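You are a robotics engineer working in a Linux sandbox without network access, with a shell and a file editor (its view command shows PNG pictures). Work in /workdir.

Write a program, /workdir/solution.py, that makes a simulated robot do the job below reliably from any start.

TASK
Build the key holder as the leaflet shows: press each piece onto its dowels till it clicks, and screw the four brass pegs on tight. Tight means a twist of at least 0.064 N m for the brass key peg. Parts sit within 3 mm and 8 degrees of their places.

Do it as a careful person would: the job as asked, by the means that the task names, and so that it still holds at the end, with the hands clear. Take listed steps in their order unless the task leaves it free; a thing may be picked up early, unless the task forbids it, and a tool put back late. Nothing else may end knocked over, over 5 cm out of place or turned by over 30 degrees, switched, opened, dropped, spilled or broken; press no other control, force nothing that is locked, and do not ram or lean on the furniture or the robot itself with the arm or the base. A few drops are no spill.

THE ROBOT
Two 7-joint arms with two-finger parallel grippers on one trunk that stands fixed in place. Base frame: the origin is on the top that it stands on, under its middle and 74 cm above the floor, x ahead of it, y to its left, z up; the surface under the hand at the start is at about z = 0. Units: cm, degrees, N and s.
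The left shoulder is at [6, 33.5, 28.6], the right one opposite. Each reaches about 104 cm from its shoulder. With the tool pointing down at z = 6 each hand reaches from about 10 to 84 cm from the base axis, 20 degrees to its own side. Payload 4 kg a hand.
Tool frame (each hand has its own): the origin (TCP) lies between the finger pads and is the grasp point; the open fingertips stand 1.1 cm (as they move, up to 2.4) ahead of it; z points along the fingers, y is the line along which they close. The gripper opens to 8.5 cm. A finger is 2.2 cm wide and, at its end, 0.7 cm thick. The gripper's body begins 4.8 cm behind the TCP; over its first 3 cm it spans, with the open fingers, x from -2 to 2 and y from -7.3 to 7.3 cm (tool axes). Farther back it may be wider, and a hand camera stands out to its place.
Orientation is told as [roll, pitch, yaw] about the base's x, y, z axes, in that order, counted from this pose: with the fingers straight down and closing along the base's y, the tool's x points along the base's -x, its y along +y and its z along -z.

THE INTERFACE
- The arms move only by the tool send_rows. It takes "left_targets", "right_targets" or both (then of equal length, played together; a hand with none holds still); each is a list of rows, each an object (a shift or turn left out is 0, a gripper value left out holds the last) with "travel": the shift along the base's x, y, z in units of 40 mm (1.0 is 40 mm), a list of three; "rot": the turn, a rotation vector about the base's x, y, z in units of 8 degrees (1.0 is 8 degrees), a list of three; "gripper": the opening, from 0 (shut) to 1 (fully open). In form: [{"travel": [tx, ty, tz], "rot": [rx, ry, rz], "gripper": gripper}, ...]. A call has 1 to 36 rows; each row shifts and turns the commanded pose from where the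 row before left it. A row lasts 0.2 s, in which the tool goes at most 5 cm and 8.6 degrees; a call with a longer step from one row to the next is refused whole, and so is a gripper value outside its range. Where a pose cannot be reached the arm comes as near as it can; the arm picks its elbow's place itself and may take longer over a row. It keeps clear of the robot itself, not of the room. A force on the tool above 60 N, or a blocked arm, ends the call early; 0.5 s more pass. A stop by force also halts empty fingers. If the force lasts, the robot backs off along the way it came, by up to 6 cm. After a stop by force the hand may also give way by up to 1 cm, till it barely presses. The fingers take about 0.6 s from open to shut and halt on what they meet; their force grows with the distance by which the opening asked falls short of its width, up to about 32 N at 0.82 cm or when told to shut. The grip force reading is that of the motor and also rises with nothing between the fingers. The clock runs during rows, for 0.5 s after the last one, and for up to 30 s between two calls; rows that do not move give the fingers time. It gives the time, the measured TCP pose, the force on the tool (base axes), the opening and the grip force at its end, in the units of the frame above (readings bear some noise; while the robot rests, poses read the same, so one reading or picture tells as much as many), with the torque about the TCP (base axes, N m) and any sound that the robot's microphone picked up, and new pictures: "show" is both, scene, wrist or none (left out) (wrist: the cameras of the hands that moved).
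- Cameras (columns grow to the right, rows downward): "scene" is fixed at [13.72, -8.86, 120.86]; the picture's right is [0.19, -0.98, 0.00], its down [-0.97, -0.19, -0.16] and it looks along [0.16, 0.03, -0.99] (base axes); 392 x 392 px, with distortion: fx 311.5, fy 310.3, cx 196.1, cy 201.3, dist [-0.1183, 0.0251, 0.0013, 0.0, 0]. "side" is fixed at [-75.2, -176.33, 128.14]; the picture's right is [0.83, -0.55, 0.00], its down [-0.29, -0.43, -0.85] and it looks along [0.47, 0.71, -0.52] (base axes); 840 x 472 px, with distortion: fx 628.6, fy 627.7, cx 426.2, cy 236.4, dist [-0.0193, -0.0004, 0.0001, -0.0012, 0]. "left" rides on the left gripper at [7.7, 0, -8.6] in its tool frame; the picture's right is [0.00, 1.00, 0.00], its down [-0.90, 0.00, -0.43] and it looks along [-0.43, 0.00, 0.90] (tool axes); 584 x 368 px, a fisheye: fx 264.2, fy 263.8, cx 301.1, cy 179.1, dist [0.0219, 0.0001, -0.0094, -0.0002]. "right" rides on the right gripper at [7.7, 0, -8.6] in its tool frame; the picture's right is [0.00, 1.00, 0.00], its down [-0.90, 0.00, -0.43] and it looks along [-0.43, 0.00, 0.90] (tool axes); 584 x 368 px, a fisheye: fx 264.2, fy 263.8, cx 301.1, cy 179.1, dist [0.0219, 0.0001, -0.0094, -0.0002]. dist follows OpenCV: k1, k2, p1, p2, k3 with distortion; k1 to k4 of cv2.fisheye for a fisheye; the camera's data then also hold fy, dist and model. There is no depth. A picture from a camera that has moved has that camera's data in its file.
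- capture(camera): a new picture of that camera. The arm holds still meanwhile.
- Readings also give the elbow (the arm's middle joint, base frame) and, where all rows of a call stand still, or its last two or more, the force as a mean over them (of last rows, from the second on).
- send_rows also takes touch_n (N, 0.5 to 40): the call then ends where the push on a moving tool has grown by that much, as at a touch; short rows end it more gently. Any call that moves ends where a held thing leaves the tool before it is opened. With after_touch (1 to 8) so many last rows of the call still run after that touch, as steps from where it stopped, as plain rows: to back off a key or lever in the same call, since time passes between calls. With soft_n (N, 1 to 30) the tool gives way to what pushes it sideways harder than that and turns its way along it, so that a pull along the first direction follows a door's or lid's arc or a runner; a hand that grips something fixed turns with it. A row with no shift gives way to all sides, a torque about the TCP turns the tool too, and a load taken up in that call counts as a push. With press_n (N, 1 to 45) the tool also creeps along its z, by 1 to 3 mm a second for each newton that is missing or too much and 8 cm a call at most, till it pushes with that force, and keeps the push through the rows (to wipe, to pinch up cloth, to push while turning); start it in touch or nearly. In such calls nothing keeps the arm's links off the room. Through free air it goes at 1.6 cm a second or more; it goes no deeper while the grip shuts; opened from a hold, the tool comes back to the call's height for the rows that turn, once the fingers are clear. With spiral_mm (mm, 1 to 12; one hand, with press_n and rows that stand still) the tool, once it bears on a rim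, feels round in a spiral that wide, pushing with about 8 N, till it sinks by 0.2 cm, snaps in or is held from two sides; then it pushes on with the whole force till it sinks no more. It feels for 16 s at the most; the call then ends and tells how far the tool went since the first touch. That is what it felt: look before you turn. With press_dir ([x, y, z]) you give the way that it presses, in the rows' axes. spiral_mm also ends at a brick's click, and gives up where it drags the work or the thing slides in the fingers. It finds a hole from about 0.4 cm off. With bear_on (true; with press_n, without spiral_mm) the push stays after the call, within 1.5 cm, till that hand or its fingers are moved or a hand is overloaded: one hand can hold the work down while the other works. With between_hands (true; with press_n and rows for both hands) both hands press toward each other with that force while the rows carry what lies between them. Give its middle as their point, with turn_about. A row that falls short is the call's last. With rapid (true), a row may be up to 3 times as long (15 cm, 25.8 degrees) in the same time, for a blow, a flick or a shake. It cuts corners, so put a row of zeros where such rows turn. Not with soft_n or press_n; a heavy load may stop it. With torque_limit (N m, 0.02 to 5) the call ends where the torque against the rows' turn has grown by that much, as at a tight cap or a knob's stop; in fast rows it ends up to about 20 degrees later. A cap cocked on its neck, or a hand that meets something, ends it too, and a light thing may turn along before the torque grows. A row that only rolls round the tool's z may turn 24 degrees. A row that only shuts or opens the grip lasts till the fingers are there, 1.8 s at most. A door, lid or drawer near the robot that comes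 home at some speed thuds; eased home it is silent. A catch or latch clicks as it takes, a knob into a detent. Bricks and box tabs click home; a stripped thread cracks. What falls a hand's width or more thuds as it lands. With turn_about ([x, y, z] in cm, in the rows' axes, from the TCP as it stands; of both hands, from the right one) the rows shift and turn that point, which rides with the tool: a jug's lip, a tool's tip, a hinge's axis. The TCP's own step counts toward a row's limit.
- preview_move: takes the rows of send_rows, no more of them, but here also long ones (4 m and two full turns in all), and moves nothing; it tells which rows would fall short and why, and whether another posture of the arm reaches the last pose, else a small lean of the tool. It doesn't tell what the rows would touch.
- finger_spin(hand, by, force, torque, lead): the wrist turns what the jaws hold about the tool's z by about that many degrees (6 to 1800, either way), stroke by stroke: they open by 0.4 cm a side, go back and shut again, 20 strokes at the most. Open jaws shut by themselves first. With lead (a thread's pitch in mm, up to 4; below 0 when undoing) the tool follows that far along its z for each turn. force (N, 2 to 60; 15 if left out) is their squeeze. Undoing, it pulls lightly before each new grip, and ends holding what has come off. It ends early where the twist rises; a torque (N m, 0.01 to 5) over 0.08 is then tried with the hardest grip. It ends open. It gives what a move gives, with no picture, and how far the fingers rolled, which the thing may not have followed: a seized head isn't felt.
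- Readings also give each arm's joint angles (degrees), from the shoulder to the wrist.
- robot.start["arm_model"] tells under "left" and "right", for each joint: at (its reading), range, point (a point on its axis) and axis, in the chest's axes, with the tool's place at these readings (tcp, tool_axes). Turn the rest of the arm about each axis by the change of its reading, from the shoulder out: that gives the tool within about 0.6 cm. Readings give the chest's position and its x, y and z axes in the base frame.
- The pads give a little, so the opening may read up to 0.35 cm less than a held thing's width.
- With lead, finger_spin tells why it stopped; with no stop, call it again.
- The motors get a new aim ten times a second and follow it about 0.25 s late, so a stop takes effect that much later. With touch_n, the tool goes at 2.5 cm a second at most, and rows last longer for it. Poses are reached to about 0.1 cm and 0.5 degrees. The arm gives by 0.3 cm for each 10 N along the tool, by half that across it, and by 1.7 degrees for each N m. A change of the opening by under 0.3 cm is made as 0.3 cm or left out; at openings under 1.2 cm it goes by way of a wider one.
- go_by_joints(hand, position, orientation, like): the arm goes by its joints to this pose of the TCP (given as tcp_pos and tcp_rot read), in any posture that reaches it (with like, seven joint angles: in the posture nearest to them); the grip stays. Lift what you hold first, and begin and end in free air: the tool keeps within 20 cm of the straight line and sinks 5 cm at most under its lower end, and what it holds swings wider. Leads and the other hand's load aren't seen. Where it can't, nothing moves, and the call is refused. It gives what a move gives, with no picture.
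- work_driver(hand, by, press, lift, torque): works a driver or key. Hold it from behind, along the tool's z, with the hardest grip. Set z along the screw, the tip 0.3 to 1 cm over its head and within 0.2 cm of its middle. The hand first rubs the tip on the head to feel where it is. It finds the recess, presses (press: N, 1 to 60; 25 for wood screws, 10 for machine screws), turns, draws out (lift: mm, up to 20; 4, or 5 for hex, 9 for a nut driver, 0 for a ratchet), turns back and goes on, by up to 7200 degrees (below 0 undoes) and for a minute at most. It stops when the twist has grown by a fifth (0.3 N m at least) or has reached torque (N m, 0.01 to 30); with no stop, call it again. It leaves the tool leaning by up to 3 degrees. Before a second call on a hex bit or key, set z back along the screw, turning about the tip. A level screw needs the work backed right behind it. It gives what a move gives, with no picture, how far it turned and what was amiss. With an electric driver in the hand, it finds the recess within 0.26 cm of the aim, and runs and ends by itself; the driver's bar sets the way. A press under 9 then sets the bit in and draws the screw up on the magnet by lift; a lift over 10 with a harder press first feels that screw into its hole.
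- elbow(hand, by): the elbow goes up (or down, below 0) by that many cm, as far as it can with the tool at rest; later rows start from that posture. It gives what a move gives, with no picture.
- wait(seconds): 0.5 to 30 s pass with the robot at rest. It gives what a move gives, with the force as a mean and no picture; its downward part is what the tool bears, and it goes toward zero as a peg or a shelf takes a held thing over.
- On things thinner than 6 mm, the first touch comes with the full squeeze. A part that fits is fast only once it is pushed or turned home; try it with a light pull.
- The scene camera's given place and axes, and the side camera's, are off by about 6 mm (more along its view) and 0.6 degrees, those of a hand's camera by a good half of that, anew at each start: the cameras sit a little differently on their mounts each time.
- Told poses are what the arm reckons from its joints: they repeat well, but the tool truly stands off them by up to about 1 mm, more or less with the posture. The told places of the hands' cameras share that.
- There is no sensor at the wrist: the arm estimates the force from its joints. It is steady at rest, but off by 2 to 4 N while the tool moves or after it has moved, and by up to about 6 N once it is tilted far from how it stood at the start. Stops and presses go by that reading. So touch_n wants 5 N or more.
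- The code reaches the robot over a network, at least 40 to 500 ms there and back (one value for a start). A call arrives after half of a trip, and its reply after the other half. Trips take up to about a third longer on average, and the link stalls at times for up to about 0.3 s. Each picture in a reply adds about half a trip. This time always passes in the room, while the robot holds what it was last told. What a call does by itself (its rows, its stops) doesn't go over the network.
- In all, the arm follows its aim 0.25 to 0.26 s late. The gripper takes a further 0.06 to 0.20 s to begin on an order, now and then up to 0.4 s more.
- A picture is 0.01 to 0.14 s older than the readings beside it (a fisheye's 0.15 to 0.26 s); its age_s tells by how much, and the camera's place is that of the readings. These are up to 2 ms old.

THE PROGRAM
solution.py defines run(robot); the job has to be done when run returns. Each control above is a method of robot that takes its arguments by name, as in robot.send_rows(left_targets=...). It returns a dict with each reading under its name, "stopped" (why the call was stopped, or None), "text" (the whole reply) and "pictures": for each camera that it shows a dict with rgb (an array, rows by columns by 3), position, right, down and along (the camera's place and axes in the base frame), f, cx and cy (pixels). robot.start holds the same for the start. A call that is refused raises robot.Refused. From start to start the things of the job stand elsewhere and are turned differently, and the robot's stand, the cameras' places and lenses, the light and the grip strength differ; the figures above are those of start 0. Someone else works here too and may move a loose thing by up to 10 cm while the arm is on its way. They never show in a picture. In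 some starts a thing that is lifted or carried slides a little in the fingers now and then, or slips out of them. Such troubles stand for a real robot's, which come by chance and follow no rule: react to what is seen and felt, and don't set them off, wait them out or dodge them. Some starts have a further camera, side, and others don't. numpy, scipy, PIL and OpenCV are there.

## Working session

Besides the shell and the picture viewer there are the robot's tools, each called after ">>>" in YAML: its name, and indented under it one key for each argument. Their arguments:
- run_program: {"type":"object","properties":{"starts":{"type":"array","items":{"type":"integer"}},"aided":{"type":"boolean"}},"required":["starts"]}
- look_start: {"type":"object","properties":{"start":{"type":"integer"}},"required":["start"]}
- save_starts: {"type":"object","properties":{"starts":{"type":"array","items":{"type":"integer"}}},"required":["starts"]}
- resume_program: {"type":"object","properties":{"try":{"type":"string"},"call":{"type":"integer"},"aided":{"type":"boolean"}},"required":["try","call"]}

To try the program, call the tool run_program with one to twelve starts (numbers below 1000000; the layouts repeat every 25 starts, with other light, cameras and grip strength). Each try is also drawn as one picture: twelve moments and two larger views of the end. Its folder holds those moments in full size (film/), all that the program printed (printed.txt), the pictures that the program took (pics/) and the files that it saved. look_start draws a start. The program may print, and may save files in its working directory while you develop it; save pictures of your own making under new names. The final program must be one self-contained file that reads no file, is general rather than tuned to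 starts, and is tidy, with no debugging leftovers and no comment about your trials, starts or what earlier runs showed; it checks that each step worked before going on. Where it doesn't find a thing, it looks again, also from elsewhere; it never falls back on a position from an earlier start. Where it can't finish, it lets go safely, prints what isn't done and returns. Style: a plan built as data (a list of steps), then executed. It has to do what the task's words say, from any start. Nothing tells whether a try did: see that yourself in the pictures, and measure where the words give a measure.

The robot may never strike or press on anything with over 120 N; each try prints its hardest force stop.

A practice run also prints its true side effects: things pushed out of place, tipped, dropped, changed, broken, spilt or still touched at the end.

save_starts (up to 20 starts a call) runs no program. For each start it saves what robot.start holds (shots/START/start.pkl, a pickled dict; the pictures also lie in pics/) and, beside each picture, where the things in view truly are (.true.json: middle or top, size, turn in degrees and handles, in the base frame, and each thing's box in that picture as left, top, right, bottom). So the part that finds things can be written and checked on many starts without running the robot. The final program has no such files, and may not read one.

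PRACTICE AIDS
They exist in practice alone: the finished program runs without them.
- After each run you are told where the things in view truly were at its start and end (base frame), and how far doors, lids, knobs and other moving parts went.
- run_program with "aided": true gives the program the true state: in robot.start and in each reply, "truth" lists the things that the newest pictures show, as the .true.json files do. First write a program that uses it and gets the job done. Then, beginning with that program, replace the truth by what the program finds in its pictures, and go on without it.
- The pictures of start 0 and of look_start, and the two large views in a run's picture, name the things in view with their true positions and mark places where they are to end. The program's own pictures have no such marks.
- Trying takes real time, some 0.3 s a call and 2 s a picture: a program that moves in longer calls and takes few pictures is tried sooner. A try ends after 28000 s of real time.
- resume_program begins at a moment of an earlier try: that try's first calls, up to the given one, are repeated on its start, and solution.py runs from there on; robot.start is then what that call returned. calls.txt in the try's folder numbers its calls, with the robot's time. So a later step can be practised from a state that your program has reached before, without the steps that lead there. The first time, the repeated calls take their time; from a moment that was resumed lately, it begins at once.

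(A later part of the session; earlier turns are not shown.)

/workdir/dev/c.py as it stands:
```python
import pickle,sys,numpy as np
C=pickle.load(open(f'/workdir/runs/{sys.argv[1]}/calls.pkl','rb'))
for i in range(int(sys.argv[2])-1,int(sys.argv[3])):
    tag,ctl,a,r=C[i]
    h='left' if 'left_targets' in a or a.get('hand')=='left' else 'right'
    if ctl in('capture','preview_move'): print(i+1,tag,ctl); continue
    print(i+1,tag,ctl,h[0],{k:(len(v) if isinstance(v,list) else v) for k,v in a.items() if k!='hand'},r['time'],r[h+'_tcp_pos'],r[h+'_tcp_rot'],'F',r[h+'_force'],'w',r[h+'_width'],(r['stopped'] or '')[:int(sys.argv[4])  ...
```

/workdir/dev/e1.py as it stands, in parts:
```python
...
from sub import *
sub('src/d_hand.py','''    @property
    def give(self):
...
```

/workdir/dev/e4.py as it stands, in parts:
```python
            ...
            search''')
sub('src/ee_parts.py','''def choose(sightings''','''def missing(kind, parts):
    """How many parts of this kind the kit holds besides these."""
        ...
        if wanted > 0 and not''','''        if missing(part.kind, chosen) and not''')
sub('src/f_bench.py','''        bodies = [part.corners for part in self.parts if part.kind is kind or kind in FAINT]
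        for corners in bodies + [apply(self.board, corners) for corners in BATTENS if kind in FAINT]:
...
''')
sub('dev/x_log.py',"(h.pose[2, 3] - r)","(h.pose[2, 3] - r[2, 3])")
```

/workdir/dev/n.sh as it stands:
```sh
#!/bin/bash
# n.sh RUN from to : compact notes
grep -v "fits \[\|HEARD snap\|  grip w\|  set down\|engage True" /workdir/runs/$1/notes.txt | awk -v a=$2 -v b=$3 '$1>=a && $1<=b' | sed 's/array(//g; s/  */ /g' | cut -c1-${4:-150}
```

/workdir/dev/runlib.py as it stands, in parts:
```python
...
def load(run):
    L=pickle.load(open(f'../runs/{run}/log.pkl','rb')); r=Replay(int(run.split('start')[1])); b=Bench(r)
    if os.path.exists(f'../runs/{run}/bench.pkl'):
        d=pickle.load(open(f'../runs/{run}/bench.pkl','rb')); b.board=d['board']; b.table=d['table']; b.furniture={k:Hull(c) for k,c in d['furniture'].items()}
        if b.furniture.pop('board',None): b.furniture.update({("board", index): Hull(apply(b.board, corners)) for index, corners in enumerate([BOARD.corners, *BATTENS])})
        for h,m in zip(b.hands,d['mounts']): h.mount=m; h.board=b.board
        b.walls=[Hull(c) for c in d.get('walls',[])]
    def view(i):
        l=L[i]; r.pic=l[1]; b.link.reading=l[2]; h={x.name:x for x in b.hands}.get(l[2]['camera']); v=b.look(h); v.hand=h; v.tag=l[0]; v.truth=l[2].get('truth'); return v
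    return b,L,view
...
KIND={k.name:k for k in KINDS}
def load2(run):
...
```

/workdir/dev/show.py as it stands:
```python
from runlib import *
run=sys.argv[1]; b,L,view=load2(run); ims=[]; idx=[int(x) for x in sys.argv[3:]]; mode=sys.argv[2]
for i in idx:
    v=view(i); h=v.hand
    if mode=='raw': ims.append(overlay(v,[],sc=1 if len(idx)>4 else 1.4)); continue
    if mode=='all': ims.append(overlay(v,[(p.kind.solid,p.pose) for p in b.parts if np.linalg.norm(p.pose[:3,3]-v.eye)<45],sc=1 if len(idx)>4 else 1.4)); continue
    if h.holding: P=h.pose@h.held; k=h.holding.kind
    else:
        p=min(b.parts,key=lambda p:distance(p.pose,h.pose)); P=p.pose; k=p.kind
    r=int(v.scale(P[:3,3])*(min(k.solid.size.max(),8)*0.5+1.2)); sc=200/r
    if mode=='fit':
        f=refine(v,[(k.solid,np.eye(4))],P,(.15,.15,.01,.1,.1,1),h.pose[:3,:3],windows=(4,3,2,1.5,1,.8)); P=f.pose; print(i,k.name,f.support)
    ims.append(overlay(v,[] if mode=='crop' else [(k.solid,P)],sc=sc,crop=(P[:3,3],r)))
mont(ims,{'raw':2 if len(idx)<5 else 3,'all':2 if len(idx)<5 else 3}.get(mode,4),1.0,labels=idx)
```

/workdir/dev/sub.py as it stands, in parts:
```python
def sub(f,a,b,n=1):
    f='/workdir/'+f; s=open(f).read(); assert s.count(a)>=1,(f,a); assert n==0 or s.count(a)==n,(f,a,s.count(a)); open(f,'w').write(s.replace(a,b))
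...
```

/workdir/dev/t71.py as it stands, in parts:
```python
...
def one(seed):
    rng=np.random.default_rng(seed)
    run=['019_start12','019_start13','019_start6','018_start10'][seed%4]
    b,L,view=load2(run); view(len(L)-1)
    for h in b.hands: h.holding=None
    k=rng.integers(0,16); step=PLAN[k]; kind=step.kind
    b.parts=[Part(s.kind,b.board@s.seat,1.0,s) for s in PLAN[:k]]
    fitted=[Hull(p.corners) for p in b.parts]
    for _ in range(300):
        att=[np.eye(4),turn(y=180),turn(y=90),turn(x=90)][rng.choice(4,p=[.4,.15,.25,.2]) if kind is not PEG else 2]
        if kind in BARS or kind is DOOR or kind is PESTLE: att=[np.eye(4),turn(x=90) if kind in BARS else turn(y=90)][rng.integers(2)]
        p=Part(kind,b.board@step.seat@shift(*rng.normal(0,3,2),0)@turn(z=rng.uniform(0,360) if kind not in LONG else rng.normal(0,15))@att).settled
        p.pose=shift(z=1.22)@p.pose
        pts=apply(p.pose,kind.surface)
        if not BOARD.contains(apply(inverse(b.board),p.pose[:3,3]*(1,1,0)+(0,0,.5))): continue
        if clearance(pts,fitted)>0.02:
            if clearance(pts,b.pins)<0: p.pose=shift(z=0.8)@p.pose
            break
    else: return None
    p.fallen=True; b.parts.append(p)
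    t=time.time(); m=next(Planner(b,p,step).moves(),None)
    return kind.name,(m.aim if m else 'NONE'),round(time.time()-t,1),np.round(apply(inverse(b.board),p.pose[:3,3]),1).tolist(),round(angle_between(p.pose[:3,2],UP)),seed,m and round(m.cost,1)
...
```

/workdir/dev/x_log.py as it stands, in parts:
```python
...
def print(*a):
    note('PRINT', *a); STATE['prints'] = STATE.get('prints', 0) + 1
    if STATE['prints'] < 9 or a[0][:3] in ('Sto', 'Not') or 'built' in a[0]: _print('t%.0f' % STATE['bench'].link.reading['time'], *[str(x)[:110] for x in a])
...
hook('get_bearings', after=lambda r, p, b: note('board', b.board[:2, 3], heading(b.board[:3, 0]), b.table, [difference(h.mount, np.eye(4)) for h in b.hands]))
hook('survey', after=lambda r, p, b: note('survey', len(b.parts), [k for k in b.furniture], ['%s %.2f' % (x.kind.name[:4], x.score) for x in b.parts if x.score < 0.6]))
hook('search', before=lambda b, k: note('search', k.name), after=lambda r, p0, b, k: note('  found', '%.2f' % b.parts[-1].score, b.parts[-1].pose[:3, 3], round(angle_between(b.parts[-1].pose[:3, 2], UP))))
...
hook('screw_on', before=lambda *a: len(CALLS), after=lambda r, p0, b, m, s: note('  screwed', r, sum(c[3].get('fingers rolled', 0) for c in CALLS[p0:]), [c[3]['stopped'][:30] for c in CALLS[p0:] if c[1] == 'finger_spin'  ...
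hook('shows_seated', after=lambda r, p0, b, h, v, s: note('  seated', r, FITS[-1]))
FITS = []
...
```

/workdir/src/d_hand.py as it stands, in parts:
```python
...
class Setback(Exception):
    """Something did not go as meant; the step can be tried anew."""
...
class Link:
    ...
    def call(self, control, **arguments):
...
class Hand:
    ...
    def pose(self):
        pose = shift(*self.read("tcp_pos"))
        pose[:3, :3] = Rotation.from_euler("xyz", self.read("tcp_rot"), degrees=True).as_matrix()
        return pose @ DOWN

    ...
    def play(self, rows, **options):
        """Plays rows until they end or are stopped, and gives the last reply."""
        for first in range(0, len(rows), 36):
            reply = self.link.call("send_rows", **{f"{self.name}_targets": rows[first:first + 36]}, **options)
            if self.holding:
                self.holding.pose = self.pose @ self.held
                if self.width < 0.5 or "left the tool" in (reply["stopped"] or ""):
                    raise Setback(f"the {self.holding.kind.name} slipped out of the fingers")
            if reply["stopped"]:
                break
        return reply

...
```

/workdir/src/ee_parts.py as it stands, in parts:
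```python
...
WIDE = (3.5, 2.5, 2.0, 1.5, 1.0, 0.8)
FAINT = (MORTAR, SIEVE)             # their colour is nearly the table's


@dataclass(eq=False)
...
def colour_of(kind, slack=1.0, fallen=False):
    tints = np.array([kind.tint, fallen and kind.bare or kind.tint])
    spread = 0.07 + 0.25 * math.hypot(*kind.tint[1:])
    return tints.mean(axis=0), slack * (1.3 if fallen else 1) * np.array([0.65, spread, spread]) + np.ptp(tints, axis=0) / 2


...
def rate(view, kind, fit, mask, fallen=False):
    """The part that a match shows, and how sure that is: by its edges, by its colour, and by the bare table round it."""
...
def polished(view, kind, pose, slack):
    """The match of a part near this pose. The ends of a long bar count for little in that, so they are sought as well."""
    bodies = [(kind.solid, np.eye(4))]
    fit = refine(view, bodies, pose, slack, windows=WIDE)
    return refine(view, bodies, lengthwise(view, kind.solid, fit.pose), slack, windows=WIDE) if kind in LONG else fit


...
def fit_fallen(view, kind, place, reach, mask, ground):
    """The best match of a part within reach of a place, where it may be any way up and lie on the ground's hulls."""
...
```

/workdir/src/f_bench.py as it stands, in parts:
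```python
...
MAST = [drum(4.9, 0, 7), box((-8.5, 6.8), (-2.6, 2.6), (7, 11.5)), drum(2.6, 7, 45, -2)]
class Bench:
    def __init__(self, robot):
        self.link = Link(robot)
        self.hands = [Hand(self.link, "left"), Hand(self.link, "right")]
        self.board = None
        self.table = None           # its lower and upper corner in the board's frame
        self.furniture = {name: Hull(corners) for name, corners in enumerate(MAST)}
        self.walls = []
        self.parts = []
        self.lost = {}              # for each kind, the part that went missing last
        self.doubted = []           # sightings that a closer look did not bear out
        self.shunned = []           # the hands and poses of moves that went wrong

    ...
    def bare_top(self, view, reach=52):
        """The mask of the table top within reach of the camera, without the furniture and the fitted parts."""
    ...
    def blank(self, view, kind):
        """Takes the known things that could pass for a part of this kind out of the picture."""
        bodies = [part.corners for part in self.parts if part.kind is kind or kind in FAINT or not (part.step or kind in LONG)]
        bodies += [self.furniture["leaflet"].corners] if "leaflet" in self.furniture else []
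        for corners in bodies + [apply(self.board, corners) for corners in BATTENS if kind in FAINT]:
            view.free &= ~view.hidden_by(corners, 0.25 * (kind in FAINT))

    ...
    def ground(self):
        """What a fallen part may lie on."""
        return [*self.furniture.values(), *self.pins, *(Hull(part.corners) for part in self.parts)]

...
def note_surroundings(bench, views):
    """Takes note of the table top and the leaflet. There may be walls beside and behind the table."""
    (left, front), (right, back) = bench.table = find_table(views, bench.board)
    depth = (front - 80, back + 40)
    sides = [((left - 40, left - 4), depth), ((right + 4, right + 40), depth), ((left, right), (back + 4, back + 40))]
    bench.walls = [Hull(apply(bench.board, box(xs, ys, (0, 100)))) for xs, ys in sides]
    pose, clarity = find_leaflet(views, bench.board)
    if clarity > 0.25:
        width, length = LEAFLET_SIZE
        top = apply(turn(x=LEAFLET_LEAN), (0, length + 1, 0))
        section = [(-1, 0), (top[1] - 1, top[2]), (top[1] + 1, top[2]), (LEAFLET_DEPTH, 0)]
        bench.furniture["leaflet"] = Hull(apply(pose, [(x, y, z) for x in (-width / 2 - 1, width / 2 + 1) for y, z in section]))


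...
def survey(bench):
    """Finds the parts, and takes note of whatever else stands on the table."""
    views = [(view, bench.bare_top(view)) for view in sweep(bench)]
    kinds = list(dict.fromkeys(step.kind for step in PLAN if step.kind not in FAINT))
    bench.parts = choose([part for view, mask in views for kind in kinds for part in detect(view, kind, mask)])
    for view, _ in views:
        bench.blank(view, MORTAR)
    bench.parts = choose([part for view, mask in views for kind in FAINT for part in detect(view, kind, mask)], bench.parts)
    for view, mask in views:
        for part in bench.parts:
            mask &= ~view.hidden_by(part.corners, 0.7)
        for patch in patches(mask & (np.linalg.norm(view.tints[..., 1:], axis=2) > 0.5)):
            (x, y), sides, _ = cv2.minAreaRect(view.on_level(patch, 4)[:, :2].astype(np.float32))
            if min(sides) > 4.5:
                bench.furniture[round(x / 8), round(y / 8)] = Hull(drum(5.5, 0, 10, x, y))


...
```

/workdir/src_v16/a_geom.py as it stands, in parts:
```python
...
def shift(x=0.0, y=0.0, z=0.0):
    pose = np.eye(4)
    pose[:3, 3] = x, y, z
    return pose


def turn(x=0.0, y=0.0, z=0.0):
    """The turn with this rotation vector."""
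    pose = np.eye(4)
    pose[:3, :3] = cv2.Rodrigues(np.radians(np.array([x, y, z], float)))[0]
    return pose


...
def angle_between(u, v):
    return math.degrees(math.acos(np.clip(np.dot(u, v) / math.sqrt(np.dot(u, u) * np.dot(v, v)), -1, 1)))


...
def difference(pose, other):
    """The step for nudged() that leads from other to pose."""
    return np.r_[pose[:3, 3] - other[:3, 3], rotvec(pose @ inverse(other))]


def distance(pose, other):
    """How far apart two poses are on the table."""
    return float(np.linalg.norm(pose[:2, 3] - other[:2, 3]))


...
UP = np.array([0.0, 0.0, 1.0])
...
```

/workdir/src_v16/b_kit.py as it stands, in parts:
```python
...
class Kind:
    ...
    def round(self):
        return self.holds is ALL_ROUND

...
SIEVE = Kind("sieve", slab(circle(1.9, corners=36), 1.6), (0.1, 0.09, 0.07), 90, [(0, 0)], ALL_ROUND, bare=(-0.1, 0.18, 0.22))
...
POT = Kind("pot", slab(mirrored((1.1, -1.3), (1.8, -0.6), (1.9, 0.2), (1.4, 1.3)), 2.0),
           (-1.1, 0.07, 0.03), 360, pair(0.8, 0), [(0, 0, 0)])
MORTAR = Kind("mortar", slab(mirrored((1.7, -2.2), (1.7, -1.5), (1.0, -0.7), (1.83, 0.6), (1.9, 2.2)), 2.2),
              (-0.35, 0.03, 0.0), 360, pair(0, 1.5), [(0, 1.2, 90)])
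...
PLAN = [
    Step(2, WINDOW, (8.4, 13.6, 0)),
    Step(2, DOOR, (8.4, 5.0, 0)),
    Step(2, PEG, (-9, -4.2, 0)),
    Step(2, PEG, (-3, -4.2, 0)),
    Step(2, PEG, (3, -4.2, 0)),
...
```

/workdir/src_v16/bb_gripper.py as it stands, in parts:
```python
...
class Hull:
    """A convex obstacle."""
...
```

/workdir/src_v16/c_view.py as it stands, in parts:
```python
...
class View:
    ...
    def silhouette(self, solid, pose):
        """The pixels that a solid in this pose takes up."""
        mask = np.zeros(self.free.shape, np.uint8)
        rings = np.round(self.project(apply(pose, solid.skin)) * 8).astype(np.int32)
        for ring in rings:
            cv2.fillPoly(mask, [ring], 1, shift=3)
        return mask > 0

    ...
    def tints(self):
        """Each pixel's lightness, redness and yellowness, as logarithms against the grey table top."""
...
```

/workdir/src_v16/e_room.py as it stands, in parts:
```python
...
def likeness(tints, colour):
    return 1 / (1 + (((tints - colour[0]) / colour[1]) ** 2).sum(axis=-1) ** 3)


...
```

```bash
cd /workdir && dev/n.sh 019_start14 1250 1330 170 | grep -v PREVIEW; dev/n.sh 019_start14 2250 2860 150; dev/n.sh 019_start14 3260 3420 150; python3 dev/c.py 019_start14 931 937 100 | sed 's/_targets//; s/send_rows//' | cut -c1-250
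```

```text
1260 c579 p67 PRINT Trying again, as the fingers did not get the brass peg as meant.
1266 c583 p68 PRINT The brass peg is not where it was.
1266 c583 p68 sight brass peg ('0.80', [-6.42, -2.84, 0. ]), 'FALLEN tilt 88')
1288 c609 p69 sight brass peg ('0.79', [ 0.02, -0.13, 0. ]), '')
1288 c609 p69 take brass peg set down right at [ 40.4 -31.05 0.95] r36 t184 l20 w2.00 -> [ 41.5 -52.98 1.7 ] t244 c6.7
1321 c623 p70 sight brass peg ('0.82', [-0.11, 0.13, -0. ]), '')
1321 c623 p70 take brass peg fit right at [ 41.39 -52.86 1.7 ] r41 t166 l0 w2.00 -> [21.27 10.01 2.9 ] t115 c0.5
2266 c927 p96 sight pot ('0.82', [ 0.13, -0.09, -0. ]), '')
2266 c927 p96 take pot fit left at [35.59 54.92 1. ] r37 t196 l0 w2.60 -> [31.47 8.81 2.2 ] t134 c-1.9
2282 c934 p96 PRINT Trying again, as the pot slipped out of the fingers.
2288 c936 p96 PRINT Trying again, as the pot slipped out of the fingers.
2288 c936 p96 search pot
2402 c983 p107 found 0.47 [31.31 11.72 2.52] 90
2438 c986 p108 holes True
2438 c986 p108 sight pot ('0.63', [ 0.22, -0.2 , 0.4 ]), 'FALLEN tilt 28')
2446 c989 p109 holes True
2446 c989 p109 PRINT The pot is not where it was.
2446 c989 p109 sight pot None
2446 c989 p109 search pot
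2452 c992 p110 found 0.68 [31.5 11.92 3.17] 96
2464 c995 p111 holes False
2464 c995 p111 PRINT The pot is not where it was.
2464 c995 p111 sight pot None
2464 c995 p111 search pot
2471 c998 p112 found 0.49 [31.65 11.37 3.26] 97
2483 c1001 p113 holes False
2483 c1001 p113 PRINT The pot is not where it was.
2483 c1001 p113 sight pot None
2483 c1001 p113 search pot
2592 c1047 p126 found 0.66 [ 23.73 -20.19 5.66] 118
2628 c1050 p127 holes False
2628 c1050 p127 PRINT The pot is not where it was.
2628 c1050 p127 sight pot None
2628 c1050 p127 search pot
2634 c1053 p128 found 0.51 [ 25.29 -17.69 5.62] 77
2644 c1056 p129 holes False
2644 c1056 p129 PRINT The pot is not where it was.
2644 c1056 p129 sight pot None
2644 c1056 p129 search pot
2676 c1067 p132 found 0.52 [ 23.69 -20.24 5.73] 62
2692 c1072 p133 holes True
2692 c1072 p133 PRINT The pot is not where it was.
2692 c1072 p133 sight pot None
2692 c1072 p133 search pot
2734 c1088 p137 found 0.71 [ 25.66 -21.85 4.33] 63
2734 c1088 p137 PRINT Trying again, as no hand can get at the pot.
2734 c1088 p137 search pot
2788 c1108 p141 found 0.65 [ 25.53 -21.62 4.11] 61
2788 c1108 p141 PRINT Trying again, as no hand can get at the pot.
2788 c1108 p141 search pot
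2844 c1128 p145 found 0.47 [ 25.53 -21.65 4.18] 60
2844 c1128 p145 PRINT Trying again, as no hand can get at the pot.
2844 c1128 p145 search pot
3264 c1228 p175 found 0.73 [-5.28 -1.23 0.97] 98
3264 c1228 p175 PRINT Trying again, as no hand can get at the pot.
3264 c1228 p175 search pot
3272 c1231 p176 found 0.53 [-5.16 -1.1 0.92] 83
3272 c1231 p176 PRINT Trying again, as no hand can get at the pot.
3272 c1231 p176 search pot
3280 c1234 p177 found 0.53 [32.38 15.52 2.3 ] 54
3325 c1239 p178 holes False
3325 c1239 p178 PRINT The pot is not where it was.
3325 c1239 p178 sight pot None
3325 c1239 p178 search pot
3330 c1242 p179 found 0.76 [31.55 11.49 3.13] 96
3344 c1247 p180 holes False
3344 c1247 p180 PRINT The pot is not where it was.
3344 c1247 p180 sight pot None
3344 c1247 p180 search pot
3351 c1250 p181 found 0.55 [31.45 11.62 3.38] 69
3362 c1253 p182 holes False
3362 c1253 p182 sight pot ('0.45', [-0.12, 0.05, -0.95]), 'FALLEN tilt 13')
3370 c1256 p183 holes False
3370 c1256 p183 sight pot ('0.57', [ 0.19, -0.15, 0.48]), 'FALLEN tilt 28')
3376 c1259 p184 holes True
3376 c1259 p184 sight pot ('0.45', [-0.27, 0.03, -0.38]), 'FALLEN tilt 91')
3376 c1259 p184 take pot set down left at [31.25 11.55 2.53] r33 t230 l11 w3.80 -> [38.46 49.02 1.3 ] t253 c1.6
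3409 c1271 p185 holes False
3409 c1271 p185 sight pot ('0.74', [-0.03, 0.17, 0.07]), 'FALLEN tilt 92')
3409 c1271 p185 take pot set down left at [38.43 49.18 1.37] r36 t74 l26 w3.80 -> [38.46 49.02 1. ] t255 c6.9
931 take  l {'left': 2} 2275.0 [35.56, 54.88, 3.06] [-0.3, -0.2, -127.1] F [-2.3, -0.6, -0.3] w 4.84  
932 take  l {'left': 2} 2276.7 [35.56, 54.88, 3.09] [-0.3, -0.2, -127.1] F [-2.6, -1.0, -0.2] w 2.6  
933 lower preview_move
934 lower  l {'left': 23} 2282.0 [31.44, 8.79, 9.33] [0.0, -0.3, 89.5] F [-1.6, -1.1, 2.6] w 1.16 stopped in row 21 (left hand): the held thing left the tool; the commanded pose is now the measured  
935 set_down preview_move
936 set_down  l {'left': 20} 2287.6 [38.39, 48.99, 9.41] [-0.2, 0.1, -150.1] F [-2.3, -0.1, -0.5] w 0.0  
937 search preview_move
```

```bash
cd /workdir/dev && python3 show.py 019_start14 raw 107 108 110 112 181 183 >/dev/null; python3 - <<'E'
from runlib import *
b,L,view=load2('019_start14')
for i in (107,183):
    print([ (t['centre'],t.get('tilt'),t['yaw']) for t in L[i][2]['truth'] if 'pot' in t['name']])
E
```

```text
[([31.3, 11.7, 2.5], 90, -80.0)]
[([31.3, 11.7, 2.5], 90, -80.0)]
```

View /workdir/pics/m.png

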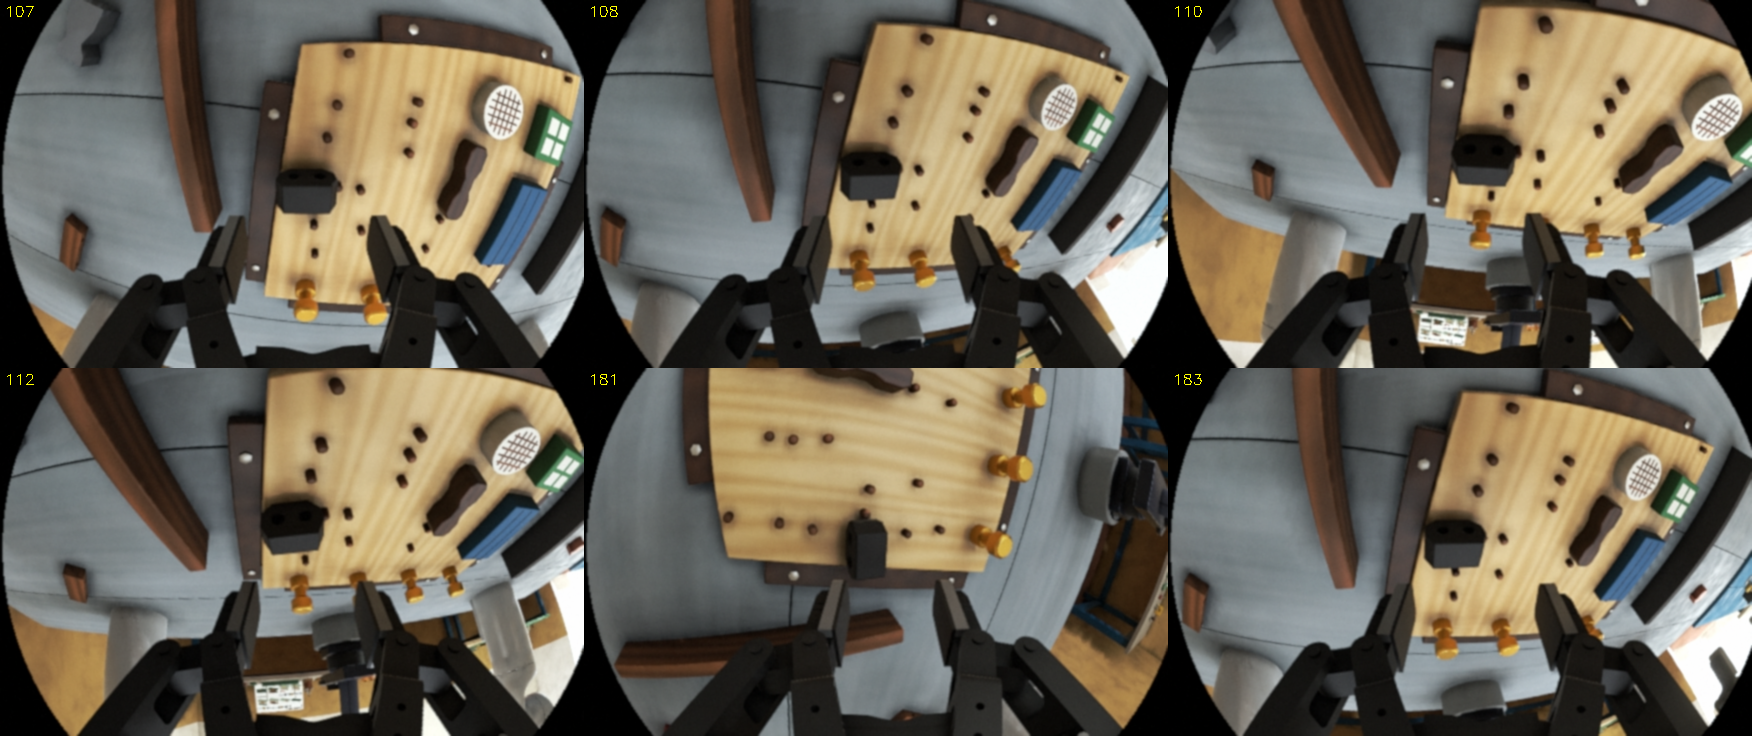

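```bash
cd /workdir && cat src/c_view.py
```

```text
# ---------------------------------------------------------------------------------------------
# Pictures, and fitting shapes to them
# ---------------------------------------------------------------------------------------------

def sample(image, pixels):
    flat = pixels.reshape(len(pixels), -1, 2).astype(np.float32)
    values = cv2.remap(image, flat[..., 0], flat[..., 1], cv2.INTER_LINEAR, borderMode=cv2.BORDER_REPLICATE)
    return values.reshape(pixels.shape[:-1] + image.shape[2:])


class View:
    """A camera's picture; mount is the correction of the camera's told pose."""
    DIRECTIONS = 12
    ANGLES = np.linspace(0, 1.5, 600)

    def __init__(self, picture, mount=np.eye(4)):
        left, _, right = np.linalg.svd(np.array([picture[k] for k in ("right", "down", "along")], float).T)
        self.picture = picture
        self.told = shift(*picture["position"])
        self.told[:3, :3] = left @ right
        self.pose = self.told @ mount
        self.focal = np.array([picture["f"], picture["fy"]])
        self.centre = np.array([picture["cx"], picture["cy"]])
        lens = np.array(picture["dist"], float)
        radii, lens = (self.ANGLES, lens[:4]) if picture["model"] == "fisheye" else (np.tan(self.ANGLES), lens[[0, 1, 4]])
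        self.radii = np.maximum.accumulate(radii * np.polyval([*lens[::-1], 1.0], radii ** 2))
        self.image = cv2.GaussianBlur(np.asarray(picture["rgb"], np.float32), (0, 0), 0.6)
        self.pixels = np.dstack(np.indices(self.image.shape[:2])[::-1]).astype(np.float32)
        self.free = np.linalg.norm((self.pixels - self.centre) / self.focal, axis=2) < 1.1
        self.free[:3] = self.free[-3:] = self.free[:, :3] = self.free[:, -3:] = False

    @property
    def eye(self):
        return self.pose[:3, 3]

    def from_above(self, point, scale, reach):
        """What a camera in this place would show round a point if it looked straight down, at this scale."""
        half = math.ceil(reach * scale)
        rows, columns = (np.indices((2 * half + 1,) * 2) - half) / scale
        pixels = self.project(point + np.dstack([columns, -rows, 0 * rows]))
        x, y, z = (self.eye - point) * scale
        image = sample(cv2.GaussianBlur(self.image, (0, 0), 0.2 * self.scale(point) / scale), pixels)
        view = View({"rgb": image, "position": self.eye, "right": (1, 0, 0), "down": (0, -1, 0), "along": -UP,
                     "f": z, "fy": z, "cx": half + x, "cy": half - y, "model": "pinhole", "dist": np.zeros(5)})
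        view.free, view.source = self.shows(pixels), pixels
        return view

    def project(self, points):
        local = (points - self.eye) @ self.pose[:3, :3]
        aside = np.hypot(local[..., 0], local[..., 1]) + 1e-9
        radius = np.interp(np.arctan2(aside, local[..., 2]), self.ANGLES, self.radii)
        return local[..., :2] * (radius / aside)[..., None] * self.focal + self.centre

    def rays(self, pixels):
        """The directions of these pixels in the camera's frame."""
        flat = (pixels - self.centre) / self.focal
        angle = np.interp(np.linalg.norm(flat, axis=-1, keepdims=True), self.radii, self.ANGLES)
        return np.concatenate([unit(flat) * np.sin(angle), np.cos(angle)], axis=-1)

    @cached_property
    def all_rays(self):
        return self.rays(self.pixels).astype(np.float32)

    def on_level(self, pixels, z):
        """Where the rays of these pixels meet the level z."""
        rays = self.rays(pixels) @ self.pose[:3, :3].T
        return self.eye + rays * (z - self.eye[2]) / np.minimum(rays[..., 2:], -0.05)

    def scale(self, point):
        """Pixels to the cm at this point."""
        return self.focal[0] / np.linalg.norm(point - self.eye)

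    def hidden_by(self, corners, margin=0.0):
        """The pixels whose rays meet the convex body with these corners, grown by the margin."""
        corners = apply(inverse(self.pose), corners)
        middle = corners.mean(axis=0)
        radius = np.linalg.norm(corners - middle, axis=1).max() + 2 * margin
        pixels = self.all_rays @ middle > (math.sqrt(middle @ middle - radius ** 2) if middle @ middle > radius ** 2 else -math.inf)
        planes = Hull(corners).planes.astype(np.float32)
        slopes = planes[:, :3] @ self.all_rays[pixels].T + 1e-12
        depths = (margin - planes[:, 3:]) / slopes
        pixels[pixels] = np.where(slopes < 0, depths, 0).max(axis=0) < np.where(slopes > 0, depths, 1e6).min(axis=0)
        return pixels

    def silhouette(self, solid, pose):
        """The pixels that a solid in this pose takes up."""
        mask = np.zeros(self.free.shape, np.uint8)
        rings = np.round(self.project(apply(pose, solid.skin)) * 8).astype(np.int32)
        for ring in rings:
            cv2.fillPoly(mask, [ring], 1, shift=3)
        return mask > 0

    def shows(self, pixels, mask=None):
        cells = np.clip(np.round(pixels).astype(int), 0, np.array(self.free.shape[::-1]) - 1)
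        return (self.free if mask is None else mask)[cells[..., 1], cells[..., 0]]

    @cached_property
    def edges(self):
        """For each direction, how clearly an edge with that normal runs through each pixel."""
        logs = np.log(self.image + 25)
        gx, gy = (cv2.Sobel(logs, cv2.CV_32F, *d, scale=1 / 8) for d in ((1, 0), (0, 1)))
        xx, xy, yy = (cv2.GaussianBlur((a * b).mean(axis=2), (0, 0), 0.8) for a, b in ((gx, gx), (gx, gy), (gy, gy)))
        strength = np.sqrt(np.hypot(xx - yy, 2 * xy))
        strength = strength ** 2 / (strength ** 2 + 0.02 ** 2)
        normal = 0.5 * np.arctan2(2 * xy, xx - yy)
        return np.array([strength * np.cos(normal - k * math.pi / self.DIRECTIONS) ** 8
                         for k in range(self.DIRECTIONS)], np.float32)

    @cached_property
    def tints(self):
        """Each pixel's lightness, redness and yellowness, as logarithms against the grey table top."""
        red, green, blue = np.moveaxis(np.log(self.image + 10), 2, 0)
        tints = np.dstack([(red + green + blue) / 3, red - green, green - blue])
        tone = np.array([math.log(135), 0, 0], np.float32)
        for width in ((0.7, 0.2, 0.2), (0.35, 0.07, 0.07), (0.3, 0.05, 0.05)):
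            grey = (np.abs(tints - tone) < width).all(axis=2) & self.free
            if grey.sum() > 500:
                tone = np.median(tints[grey], axis=0)
        return tints - tone


def visible_edges(view, bodies, blockers=(), depth=True):
    """Points, directions and lengths of the edges that the camera sees of (solid, pose) bodies."""
    found = []
    for solid, pose in bodies:
        edges = solid.edges
        sight = unit(apply(inverse(pose), view.eye) - edges[:, :3])
        first, second = (sight * edges[:, 6:9]).sum(axis=1), (sight * edges[:, 9:12]).sum(axis=1)
        bend = (edges[:, 6:9] * edges[:, 9:12]).sum(axis=1)
        wide = np.minimum(first, second) * view.scale(pose[:3, 3]) > 2.5
        keep = (first * second < 0) | (wide & ((bend < 0.75) | (bend > 0.9999)) & (solid not in (DOWEL, STUD)))
        keep &= np.abs((sight * edges[:, 3:6]).sum(axis=1)) < 0.93
        edges, sight = edges[keep], sight[keep]
        if depth and solid not in (DOWEL, STUD, BOARD):
            start = edges[:, :3] + 0.08 * unit(edges[:, 6:9] + edges[:, 9:12])
            path = start[:, None] + sight[:, None] * np.arange(0.2, 3.5, 0.25)[:, None]
            edges = edges[~solid.contains(path).any(axis=1)]
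        found.append(np.c_[apply(pose, edges[:, :3]), edges[:, 3:6] @ pose[:3, :3].T, edges[:, 12]])
    found = np.concatenate(found)
    sight = unit(view.eye - found[:, :3])
    for solid, pose in blockers:
        near = np.linalg.norm(found[:, :3] - pose[:3, 3], axis=1) < np.linalg.norm(solid.size) / 2 + 6
        path = found[near, None, :3] + sight[near, None] * np.arange(0.4, 7, 0.3)[:, None]
        near[near] = solid.contains(apply(inverse(pose), path)).any(axis=1)
        found, sight = found[~near], sight[~near]
    return found[:, :3], found[:, 3:6], found[:, 6]


def image_normals(view, points, directions):
    pixels = view.project(points)
    along = unit(view.project(points + 0.01 * directions) - pixels)
    return pixels, np.c_[-along[:, 1], along[:, 0]]


def edge_strengths(view, pixels, normals, steps):
    """How clearly edges with these normals run through the pixels, when shifted by these steps down and across."""
    bins = np.round(np.arctan2(normals[:, 1], normals[:, 0]) * View.DIRECTIONS / math.pi).astype(int) % View.DIRECTIONS
    cells = np.round(pixels).astype(int)
    columns = np.clip(cells[:, 0, None] + steps, 0, view.free.shape[1] - 1)
    rows = np.clip(cells[:, 1, None] + steps, 0, view.free.shape[0] - 1)
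    return view.edges[bins[:, None, None], rows[:, :, None], columns[:, None, :]]


def lengthwise(view, solid, pose):
    """The pose of a bar, moved along its x to where its long edges begin and end in the picture."""
    points, directions, _ = visible_edges(view, [(solid, pose)], depth=False)
    lines = np.unique(np.round(apply(inverse(pose), points[np.abs(directions @ pose[:3, 0]) > 0.99])[:, 1:], 2), axis=0)
    span, spare = round(solid.size[0] * 10), 50
    stations = (np.arange(span + 2 * spare) + 0.5 - span / 2 - spare) / 10
    scores = -0.01 * np.abs(np.arange(-spare, spare + 1))
    for y, z in lines:
        pixels, normals = image_normals(view, apply(pose, grid(stations, [y], [z])), pose[:3, 0])
        strengths, shown = edge_strengths(view, pixels, normals, (-1, 0, 1)).max(axis=(1, 2)), view.shows(pixels)
        if shown[spare:-spare].any():
            usual = np.median(strengths[spare:-spare][shown[spare:-spare]])
            scores += usual * np.convolve(shown * (np.minimum(strengths, usual) - usual / 2), np.ones(span), "valid")
    return pose @ shift((scores.argmax() - spare) / 10)


def best_shift(view, bodies, reach, weights=1.0):
    """The shift in pixels at which the edges of the bodies match the picture best, and how well."""
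    points, directions, lengths = visible_edges(view, bodies, depth=False)
    pixels, normals = image_normals(view, points, directions)
    shown = np.flatnonzero(view.shows(pixels))
    if len(shown) < max(8, 0.3 * len(points)):
        return np.zeros(2), 0.0
    shown = shown[::max(1, len(shown) // 90)]
    steps = np.arange(-reach, reach + 1)
    values = edge_strengths(view, pixels[shown], normals[shown], steps)
    scores = weights * np.tensordot(lengths[shown] / lengths[shown].sum(), values, 1)
    row, column = np.unravel_index(scores.argmax(), scores.shape)
    return steps[[column, row]].astype(float), float(scores[row, column])


def shifted_in_picture(view, pose, pixels):
    """The pose moved on its level so that its origin moves by these pixels."""
    origin = pose[:3, 3]
    return shift(*(view.on_level(view.project(origin) + pixels, origin[2]) - origin)) @ pose


@dataclass
class Fit:
    pose: np.ndarray
    support: float          # the share of the expected edges that the picture bears out
    seen: float             # the share of them that lies in the picture's free part
    spread: np.ndarray      # covariance of the step for nudged()


def refine(view, bodies, pose, slack, axes=np.eye(3), blockers=(), windows=(2.5, 2.0, 1.5, 1.0, 1.0, 0.8)):
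    """Moves a group of bodies, given in the frame pose, onto the picture's edges.

    slack says how far the pose may be off, as a step for nudged() in these axes.
    """
    slack = np.maximum(np.array(slack, float), 1e-4)
    start, total = pose, np.zeros(6)
    offsets = np.arange(-6, 6.1, 0.5)
    local = None
    for count, window in enumerate(windows):
        if count in (0, 2):
            points, directions, lengths = visible_edges(view, [(s, pose @ p) for s, p in bodies], blockers)
            shown = view.shows(view.project(points))
            if shown.sum() < 8:
                return Fit(pose, 0.0, 0.0, np.diag(slack ** 2))
            seen = lengths[shown].sum() / lengths.sum()
            local, axial, lengths = apply(inverse(pose), points[shown]), directions[shown] @ pose[:3, :3], lengths[shown]
        points = apply(pose, local)
        pixels, normals = image_normals(view, points, axial @ pose[:3, :3].T)
        along = np.c_[normals[:, 1], -normals[:, 0]]
        probes = (pixels[:, None, None] + normals[:, None, None] * offsets[:, None, None]
                  + along[:, None, None] * np.array([-1.0, 0, 1.0])[:, None])
        colours = sample(view.image, probes).mean(axis=2)
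        light = (colours + 10) ** 1.6
        slope = np.sqrt(((light[:, 2:] - light[:, :-2]) ** 2).mean(axis=2))
        contrast = np.sqrt(((colours[:, 2:] - colours[:, :-2]) ** 2).mean(axis=2)) / (colours[:, 1:-1].mean(axis=2) + 25)
        clarity = contrast / (contrast + 0.035)
        peaks = (slope[:, 1:-1] >= slope[:, :-2]) & (slope[:, 1:-1] > slope[:, 2:])
        at = (peaks * clarity[:, 1:-1] ** 2 * np.exp(-0.5 * (offsets[2:-2] / window) ** 2)).argmax(axis=1) + 1
        index = np.arange(len(at))
        before, peak, after = (slope[index, at + k] for k in (-1, 0, 1))
        miss = offsets[at + 1] + np.clip(0.25 * (before - after) / np.minimum(before - 2 * peak + after, -1e-6), -0.3, 0.3)
        clear = clarity[index, at] * peaks[index, at - 1]
        pull = np.stack([((view.project(points + 0.01 * axis) - pixels) * normals).sum(axis=1) / 0.01
                         for axis in axes.T], axis=1)
        jacobian = np.c_[pull, np.cross((points - pose[:3, 3]) @ axes, pull) * math.pi / 180]
        worth = clear ** 2 * np.minimum(1.0, lengths * view.scale(pose[:3, 3]) / 6) / 0.4 ** 2
        step = np.zeros(6)
        for _ in range(4):
            weights = worth / (1 + ((miss - jacobian @ step) / (0.6 * window)) ** 2) ** 2
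            information = (jacobian.T * weights) @ jacobian + np.diag(slack ** -2)
            step = np.linalg.solve(information, (jacobian.T * weights) @ miss - total / slack ** 2)
        total += step
        pose = nudged(start, total, axes)
    sharp = contrast[index, at] - np.percentile(contrast, 40, axis=1)
    agree = np.clip((sharp - 0.008) / 0.02, 0, 1) * np.exp(-0.5 * ((miss - jacobian @ step) / 0.9) ** 2)
    return Fit(pose, float(np.average(agree, weights=lengths)), float(seen), np.linalg.inv(information))
```

```bash
cd /workdir/dev && cat > t72.py <<'E'
from runlib import *
import time
b,L,view=load2('019_start14')
for i in (107,108,110,112,181,183):
    v=view(i); b.parts=[p for p in b.parts if p.kind is not POT]; b.blank(v,POT); mask=b.bare_top(v)
    res=[]
    for yaw in (-80,100):
      for r in (90,-90):
        P=shift(31.3,11.7,2.5)@turn(z=yaw)@turn(x=r)
        f=polished(v,POT,P,(0.3,0.3,0.3,3,3,4)); p=rate(v,POT,f,mask,True)
        ins=v.tints[v.silhouette(POT.solid,f.pose)&v.free].mean(axis=0)
        res.append((round(p.score,2),round(f.support,2),round(f.seen,2),np.round(ins,2),round(float(likeness(ins,colour_of(POT,fallen=True))),2),np.round(difference(f.pose,P),1)))
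    print(i,max(res,key=lambda r:r[1]))
    t=time.time(); o=fit_fallen(v,POT,shift(31.5,11.5,2.9),2.5,mask,b.ground()); print('   fit_fallen',round(o.score,2),np.round(o.pose[:3,3],2),round(angle_between(o.pose[:3,2],UP)),round(time.time()-t,1))
E
OMP_NUM_THREADS=1 python3 t72.py
```

```text
107 (np.float64(0.69), 0.76, 1.0, array([-1.06,  0.11,  0.1 ], dtype=float32), 0.91, array([-0.2, -0.1, -0.3, -0.2, -1.5,  0.3]))
   fit_fallen 0.7 [31.27 11.57  2.51] 91 1.3
108 (np.float64(0.44), 0.82, 1.0, array([-1.17,  0.13,  0.13], dtype=float32), 0.54, array([-0.1, -0.1,  0. , -0.9, -0.8, -0.2]))
   fit_fallen 0.45 [31.29 11.6   2.6 ] 90 1.3
110 (np.float64(0.16), 0.82, 1.0, array([-1.41,  0.14,  0.15], dtype=float32), 0.2, array([-0.1, -0.1,  0. ,  0. ,  0.1, -0.4]))
   fit_fallen 0.38 [30.69 11.6   2.76] 143 1.3
112 (np.float64(0.14), 0.8, 1.0, array([-1.41,  0.15,  0.15], dtype=float32), 0.17, array([-0.1, -0.1,  0.1,  0.3,  0.6, -0.9]))
   fit_fallen 0.3 [31.03 11.61  3.02] 152 1.2
181 (np.float64(0.68), 0.82, 1.0, array([-1.07,  0.12,  0.11], dtype=float32), 0.84, array([-0.2,  0.2, -0.6,  1.5, -3. , -1. ]))
   fit_fallen 0.58 [31.44 11.49  3.38] 66 1.2
183 (np.float64(0.52), 0.81, 1.0, array([-1.15,  0.12,  0.12], dtype=float32), 0.64, array([-0. , -0.1,  0. , -0.8, -0.8, -0.5]))
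   fit_fallen 0.52 [31.26 11.55  2.54] 91 1.3
```

```bash
cd /workdir/dev && grep -n -A6 "^def likeness" ../src/*.py; cat > t73.py <<'E'
from runlib import *
import glob
from collections import defaultdict
D=defaultdict(list)
for run in ['019_start6','019_start13','019_start14','019_start15','019_start16','018_start5','018_start8','018_start9','018_start10','018_start11']:
    b,L,view=load2(run)
    for i,l in enumerate(L):
        if l[0]=='shows_seated' or l[0]=='' and l[2]['camera']!='scene' and l[2]['state'] and any(p[2] is not None for p in l[2]['state']['parts']):
            v=view(i)
            last=max((p for p in b.parts if p.step),key=lambda p:PLAN.index(p.step))
            if distance(last.pose,v.hand.pose)>12: continue
            ins=v.tints[v.silhouette(last.kind.solid,last.pose)&v.free]
            if len(ins)>50: D[last.kind.name].append((ins.mean(axis=0)-last.kind.tint, likeness(ins.mean(axis=0),colour_of(last.kind,fallen=True))))
for k,d in D.items():
    e=np.array([x[0] for x in d]); print('%-10s'%k,len(d),np.round(e.min(axis=0),2),np.round(e.mean(axis=0),2),np.round(e.max(axis=0),2),np.round(np.percentile([x[1] for x in d],[0,20,50]),2),np.round(colour_of(KIND[k],fallen=True)[1],2))
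E
OMP_NUM_THREADS=1 python3 t73.py
```

```text
../src/e_room.py:14:def likeness(tints, colour):
../src/e_room.py-15-    return 1 / (1 + (((tints - colour[0]) / colour[1]) ** 2).sum(axis=-1) ** 3)
../src/e_room.py-16-
../src/e_room.py-17-
../src/e_room.py-18-def along_outline(outline, margin, count):
../src/e_room.py-19-    """Points spread along a convex outline, this far outside of it."""
../src/e_room.py-20-    sides = np.roll(outline, -1, axis=0) - outline
window     10 [0.03 0.02 0.02] [0.12 0.03 0.04] [0.2  0.04 0.06] [0.93 0.94 0.95] [0.94 0.34 0.28]
door       10 [-0.11 -0.    0.03] [-0.02  0.06  0.05] [0.06 0.09 0.07] [0.99 0.99 1.  ] [0.85 0.25 0.25]
brass peg  40 [-0.13  0.05  0.11] [0.1  0.1  0.17] [0.19 0.19 0.22] [0.68 0.86 0.93] [0.85 0.31 0.31]
sieve      10 [-0.    0.    0.01] [0.07 0.03 0.03] [0.15 0.04 0.05] [0.99 1.   1.  ] [0.94 0.17 0.2 ]
pestle     10 [0.03 0.04 0.06] [0.17 0.05 0.07] [0.23 0.07 0.08] [0.92 0.96 0.97] [0.85 0.16 0.16]
pot        10 [-0.04  0.04  0.07] [0.08 0.05 0.08] [0.2  0.06 0.09] [0.56 0.65 0.73] [0.85 0.12 0.12]
mortar     10 [-0.34  0.02  0.04] [-0.13  0.04  0.05] [0.04 0.06 0.07] [0.51 0.59 0.96] [0.85 0.1  0.1 ]
stove      10 [-0.14 -0.16 -0.  ] [ 0.04 -0.12  0.01] [0.1  0.01 0.05] [0.99 0.99 0.99] [0.85 0.34 0.34]
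roof       10 [ 0.15 -0.02 -0.02] [ 0.27 -0.01 -0.01] [0.33 0.01 0.02] [0.99 1.   1.  ] [0.85 0.13 0.13]
ledge      10 [-0.06 -0.01 -0.01] [0.03 0.01 0.01] [0.12 0.03 0.04] [1. 1. 1.] [0.85 0.25 0.25]
shelf      10 [ 0.03 -0.05 -0.04] [ 0.14 -0.03 -0.02] [ 0.24 -0.    0.03] [1. 1. 1.] [0.85 0.25 0.25]
water jar  10 [-0.1  -0.05 -0.06] [-0.04 -0.01 -0.03] [0.04 0.06 0.02] [1. 1. 1.] [0.85 0.3  0.3 ]
cheese     10 [-0.29  0.01 -0.14] [-0.14  0.04 -0.12] [-0.05  0.05 -0.08] [0.98 0.99 1.  ] [0.85 0.34 0.34]
```

```bash
cd /workdir && cat > dev/e6.py <<'E'
import sys; sys.path.insert(0,'/workdir/dev')
from sub import *
sub('src/ee_parts.py','''    tints = np.array([kind.tint, fallen and kind.bare or kind.tint])
''','''    tints = np.array([kind.tint, kind.bare or kind.tint, kind.tint + WARM] if fallen else [kind.tint])
''')
sub('src/ee_parts.py','''    return tints.mean(axis=0), slack''','''    return (tints.min(axis=0) + tints.max(axis=0)) / 2, slack''')
sub('src/ee_parts.py','''FAINT = (MORTAR, SIEVE)             # their colour is nearly the table's
''','''FAINT = (MORTAR, SIEVE)             # their colour is nearly the table's
WARM = np.array([-0.1, 0.06, 0.1])  # how the board's light tints what lies on it
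''')
f='src/f_bench.py'
sub(f,'''{name: Hull(corners) for name, corners in enumerate(MAST)}''','''{("mast", index): Hull(corners) for index, corners in enumerate(MAST)}''')
sub(f,'''        bodies += [self.furniture["leaflet"].corners] if "leaflet" in self.furniture else []
''','''        bodies += [hull.corners for (name, _), hull in self.furniture.items() if name in ("mast", "leaflet")]
''')
sub(f,'''bench.furniture["leaflet"] =''','''bench.furniture["leaflet", 0] =''')
sub(f,'''bench.furniture[round(x / 8), round(y / 8)] =''','''bench.furniture["clutter", (round(x / 8), round(y / 8))] =''')
sub('src/d_hand.py','''                    raise Setback(f"the {self.holding.kind.name} slipped''','''                    self.link.call("wait", seconds=1.5)
                    raise Setback(f"the {self.holding.kind.name} slipped''')
sub('dev/runlib.py',"b.furniture={k:Hull(c) for k,c in d['furniture'].items()}","b.furniture={(('mast',k) if isinstance(k,int) else ('leaflet',0) if k=='leaflet' else k):Hull(c) for k,c in d['furniture'].items()}")
sub('dev/x_log.py',"[k for k in b.furniture]","[k for k in b.furniture if k[0] not in ('mast','board')]")
E
python3 dev/e6.py; dev/build.sh src/[a-y]*.py dev/x_log.py; cd dev; export OMP_NUM_THREADS=1 OPENBLAS_NUM_THREADS=1; python3 t72.py | grep fit_f; timeout 500 python3 t65.py 019_start12 019_start14 018_start5 018_start9 018_start10 019_start16| cut -c1-150
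```

```text
2277 /workdir/solution.py
   fit_fallen 0.76 [31.27 11.57  2.51] 91 1.3
   fit_fallen 0.82 [31.29 11.6   2.6 ] 90 1.3
   fit_fallen 0.8 [31.26 11.59  2.59] 90 1.3
   fit_fallen 0.76 [31.23 11.6   2.55] 90 1.3
   fit_fallen 0.7 [31.39 11.52  2.68] 17 1.4
   fit_fallen 0.81 [31.31 11.59  2.64] 90 1.4
019_start12 39 brass peg s0.69 e1.0 tilt 152/0 fallen True->True BAD
019_start12 40 brass peg s0.57 e1.3 tilt 143/0 fallen True->True BAD
019_start12 45 brass peg s0.31 e1.7 tilt 88/86 fallen False->False BAD
019_start12 84 brass peg s0.00 e48.9 tilt 88/0 fallen True->False BAD
019_start12 85 brass peg s0.00 e48.3 tilt 88/0 fallen True->False BAD
019_start12 86 brass peg s0.00 e48.8 tilt 88/0 fallen True->True BAD
019_start12 87 brass peg s0.00 e48.5 tilt 88/0 fallen True->True BAD
019_start12 88 brass peg s0.00 e49.0 tilt 0/0 fallen False->False BAD
019_start12 90 brass peg s0.00 e48.9 tilt 88/0 fallen False->False BAD
019_start12 92 brass peg s0.00 e48.4 tilt 88/0 fallen False->False BAD
019_start12 128 brass peg s0.00 e49.1 tilt 88/0 fallen True->True BAD
019_start12 129 brass peg s0.00 e48.8 tilt 88/0 fallen True->True BAD
019_start12 130 brass peg s0.00 e48.8 tilt 88/0 fallen True->False BAD
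019_start12 131 brass peg s0.00 e48.2 tilt 88/0 fallen True->True BAD
019_start12 132 brass peg s0.00 e49.0 tilt 88/0 fallen False->False BAD
019_start14 91 pestle s0.58 e0.1 tilt 0/0 fallen False->False 
019_start14 107 pot s0.73 e0.5 tilt 28/90 fallen True->True BAD
019_start14 126 pot s0.17 e31.2 tilt 180/90 fallen True->True BAD
019_start14 128 pot s0.16 e31.7 tilt 0/90 fallen True->False BAD
019_start14 132 pot s0.19 e31.1 tilt 0/90 fallen True->False BAD
019_start14 177 pot s0.43 e1.3 tilt 90/90 fallen True->True BAD
019_start14 181 pot s0.64 e0.2 tilt 16/90 fallen True->True BAD
019_start14 182 pot s0.66 e0.5 tilt 28/90 fallen True->True BAD


018_start10 55 pestle s0.60 e0.0 tilt 0/0 fallen False->False 
019_start16 56 brass peg s0.50 e0.0 tilt 0/0 fallen False->False 
213 [0.599 0.671 0.743 0.788]
```

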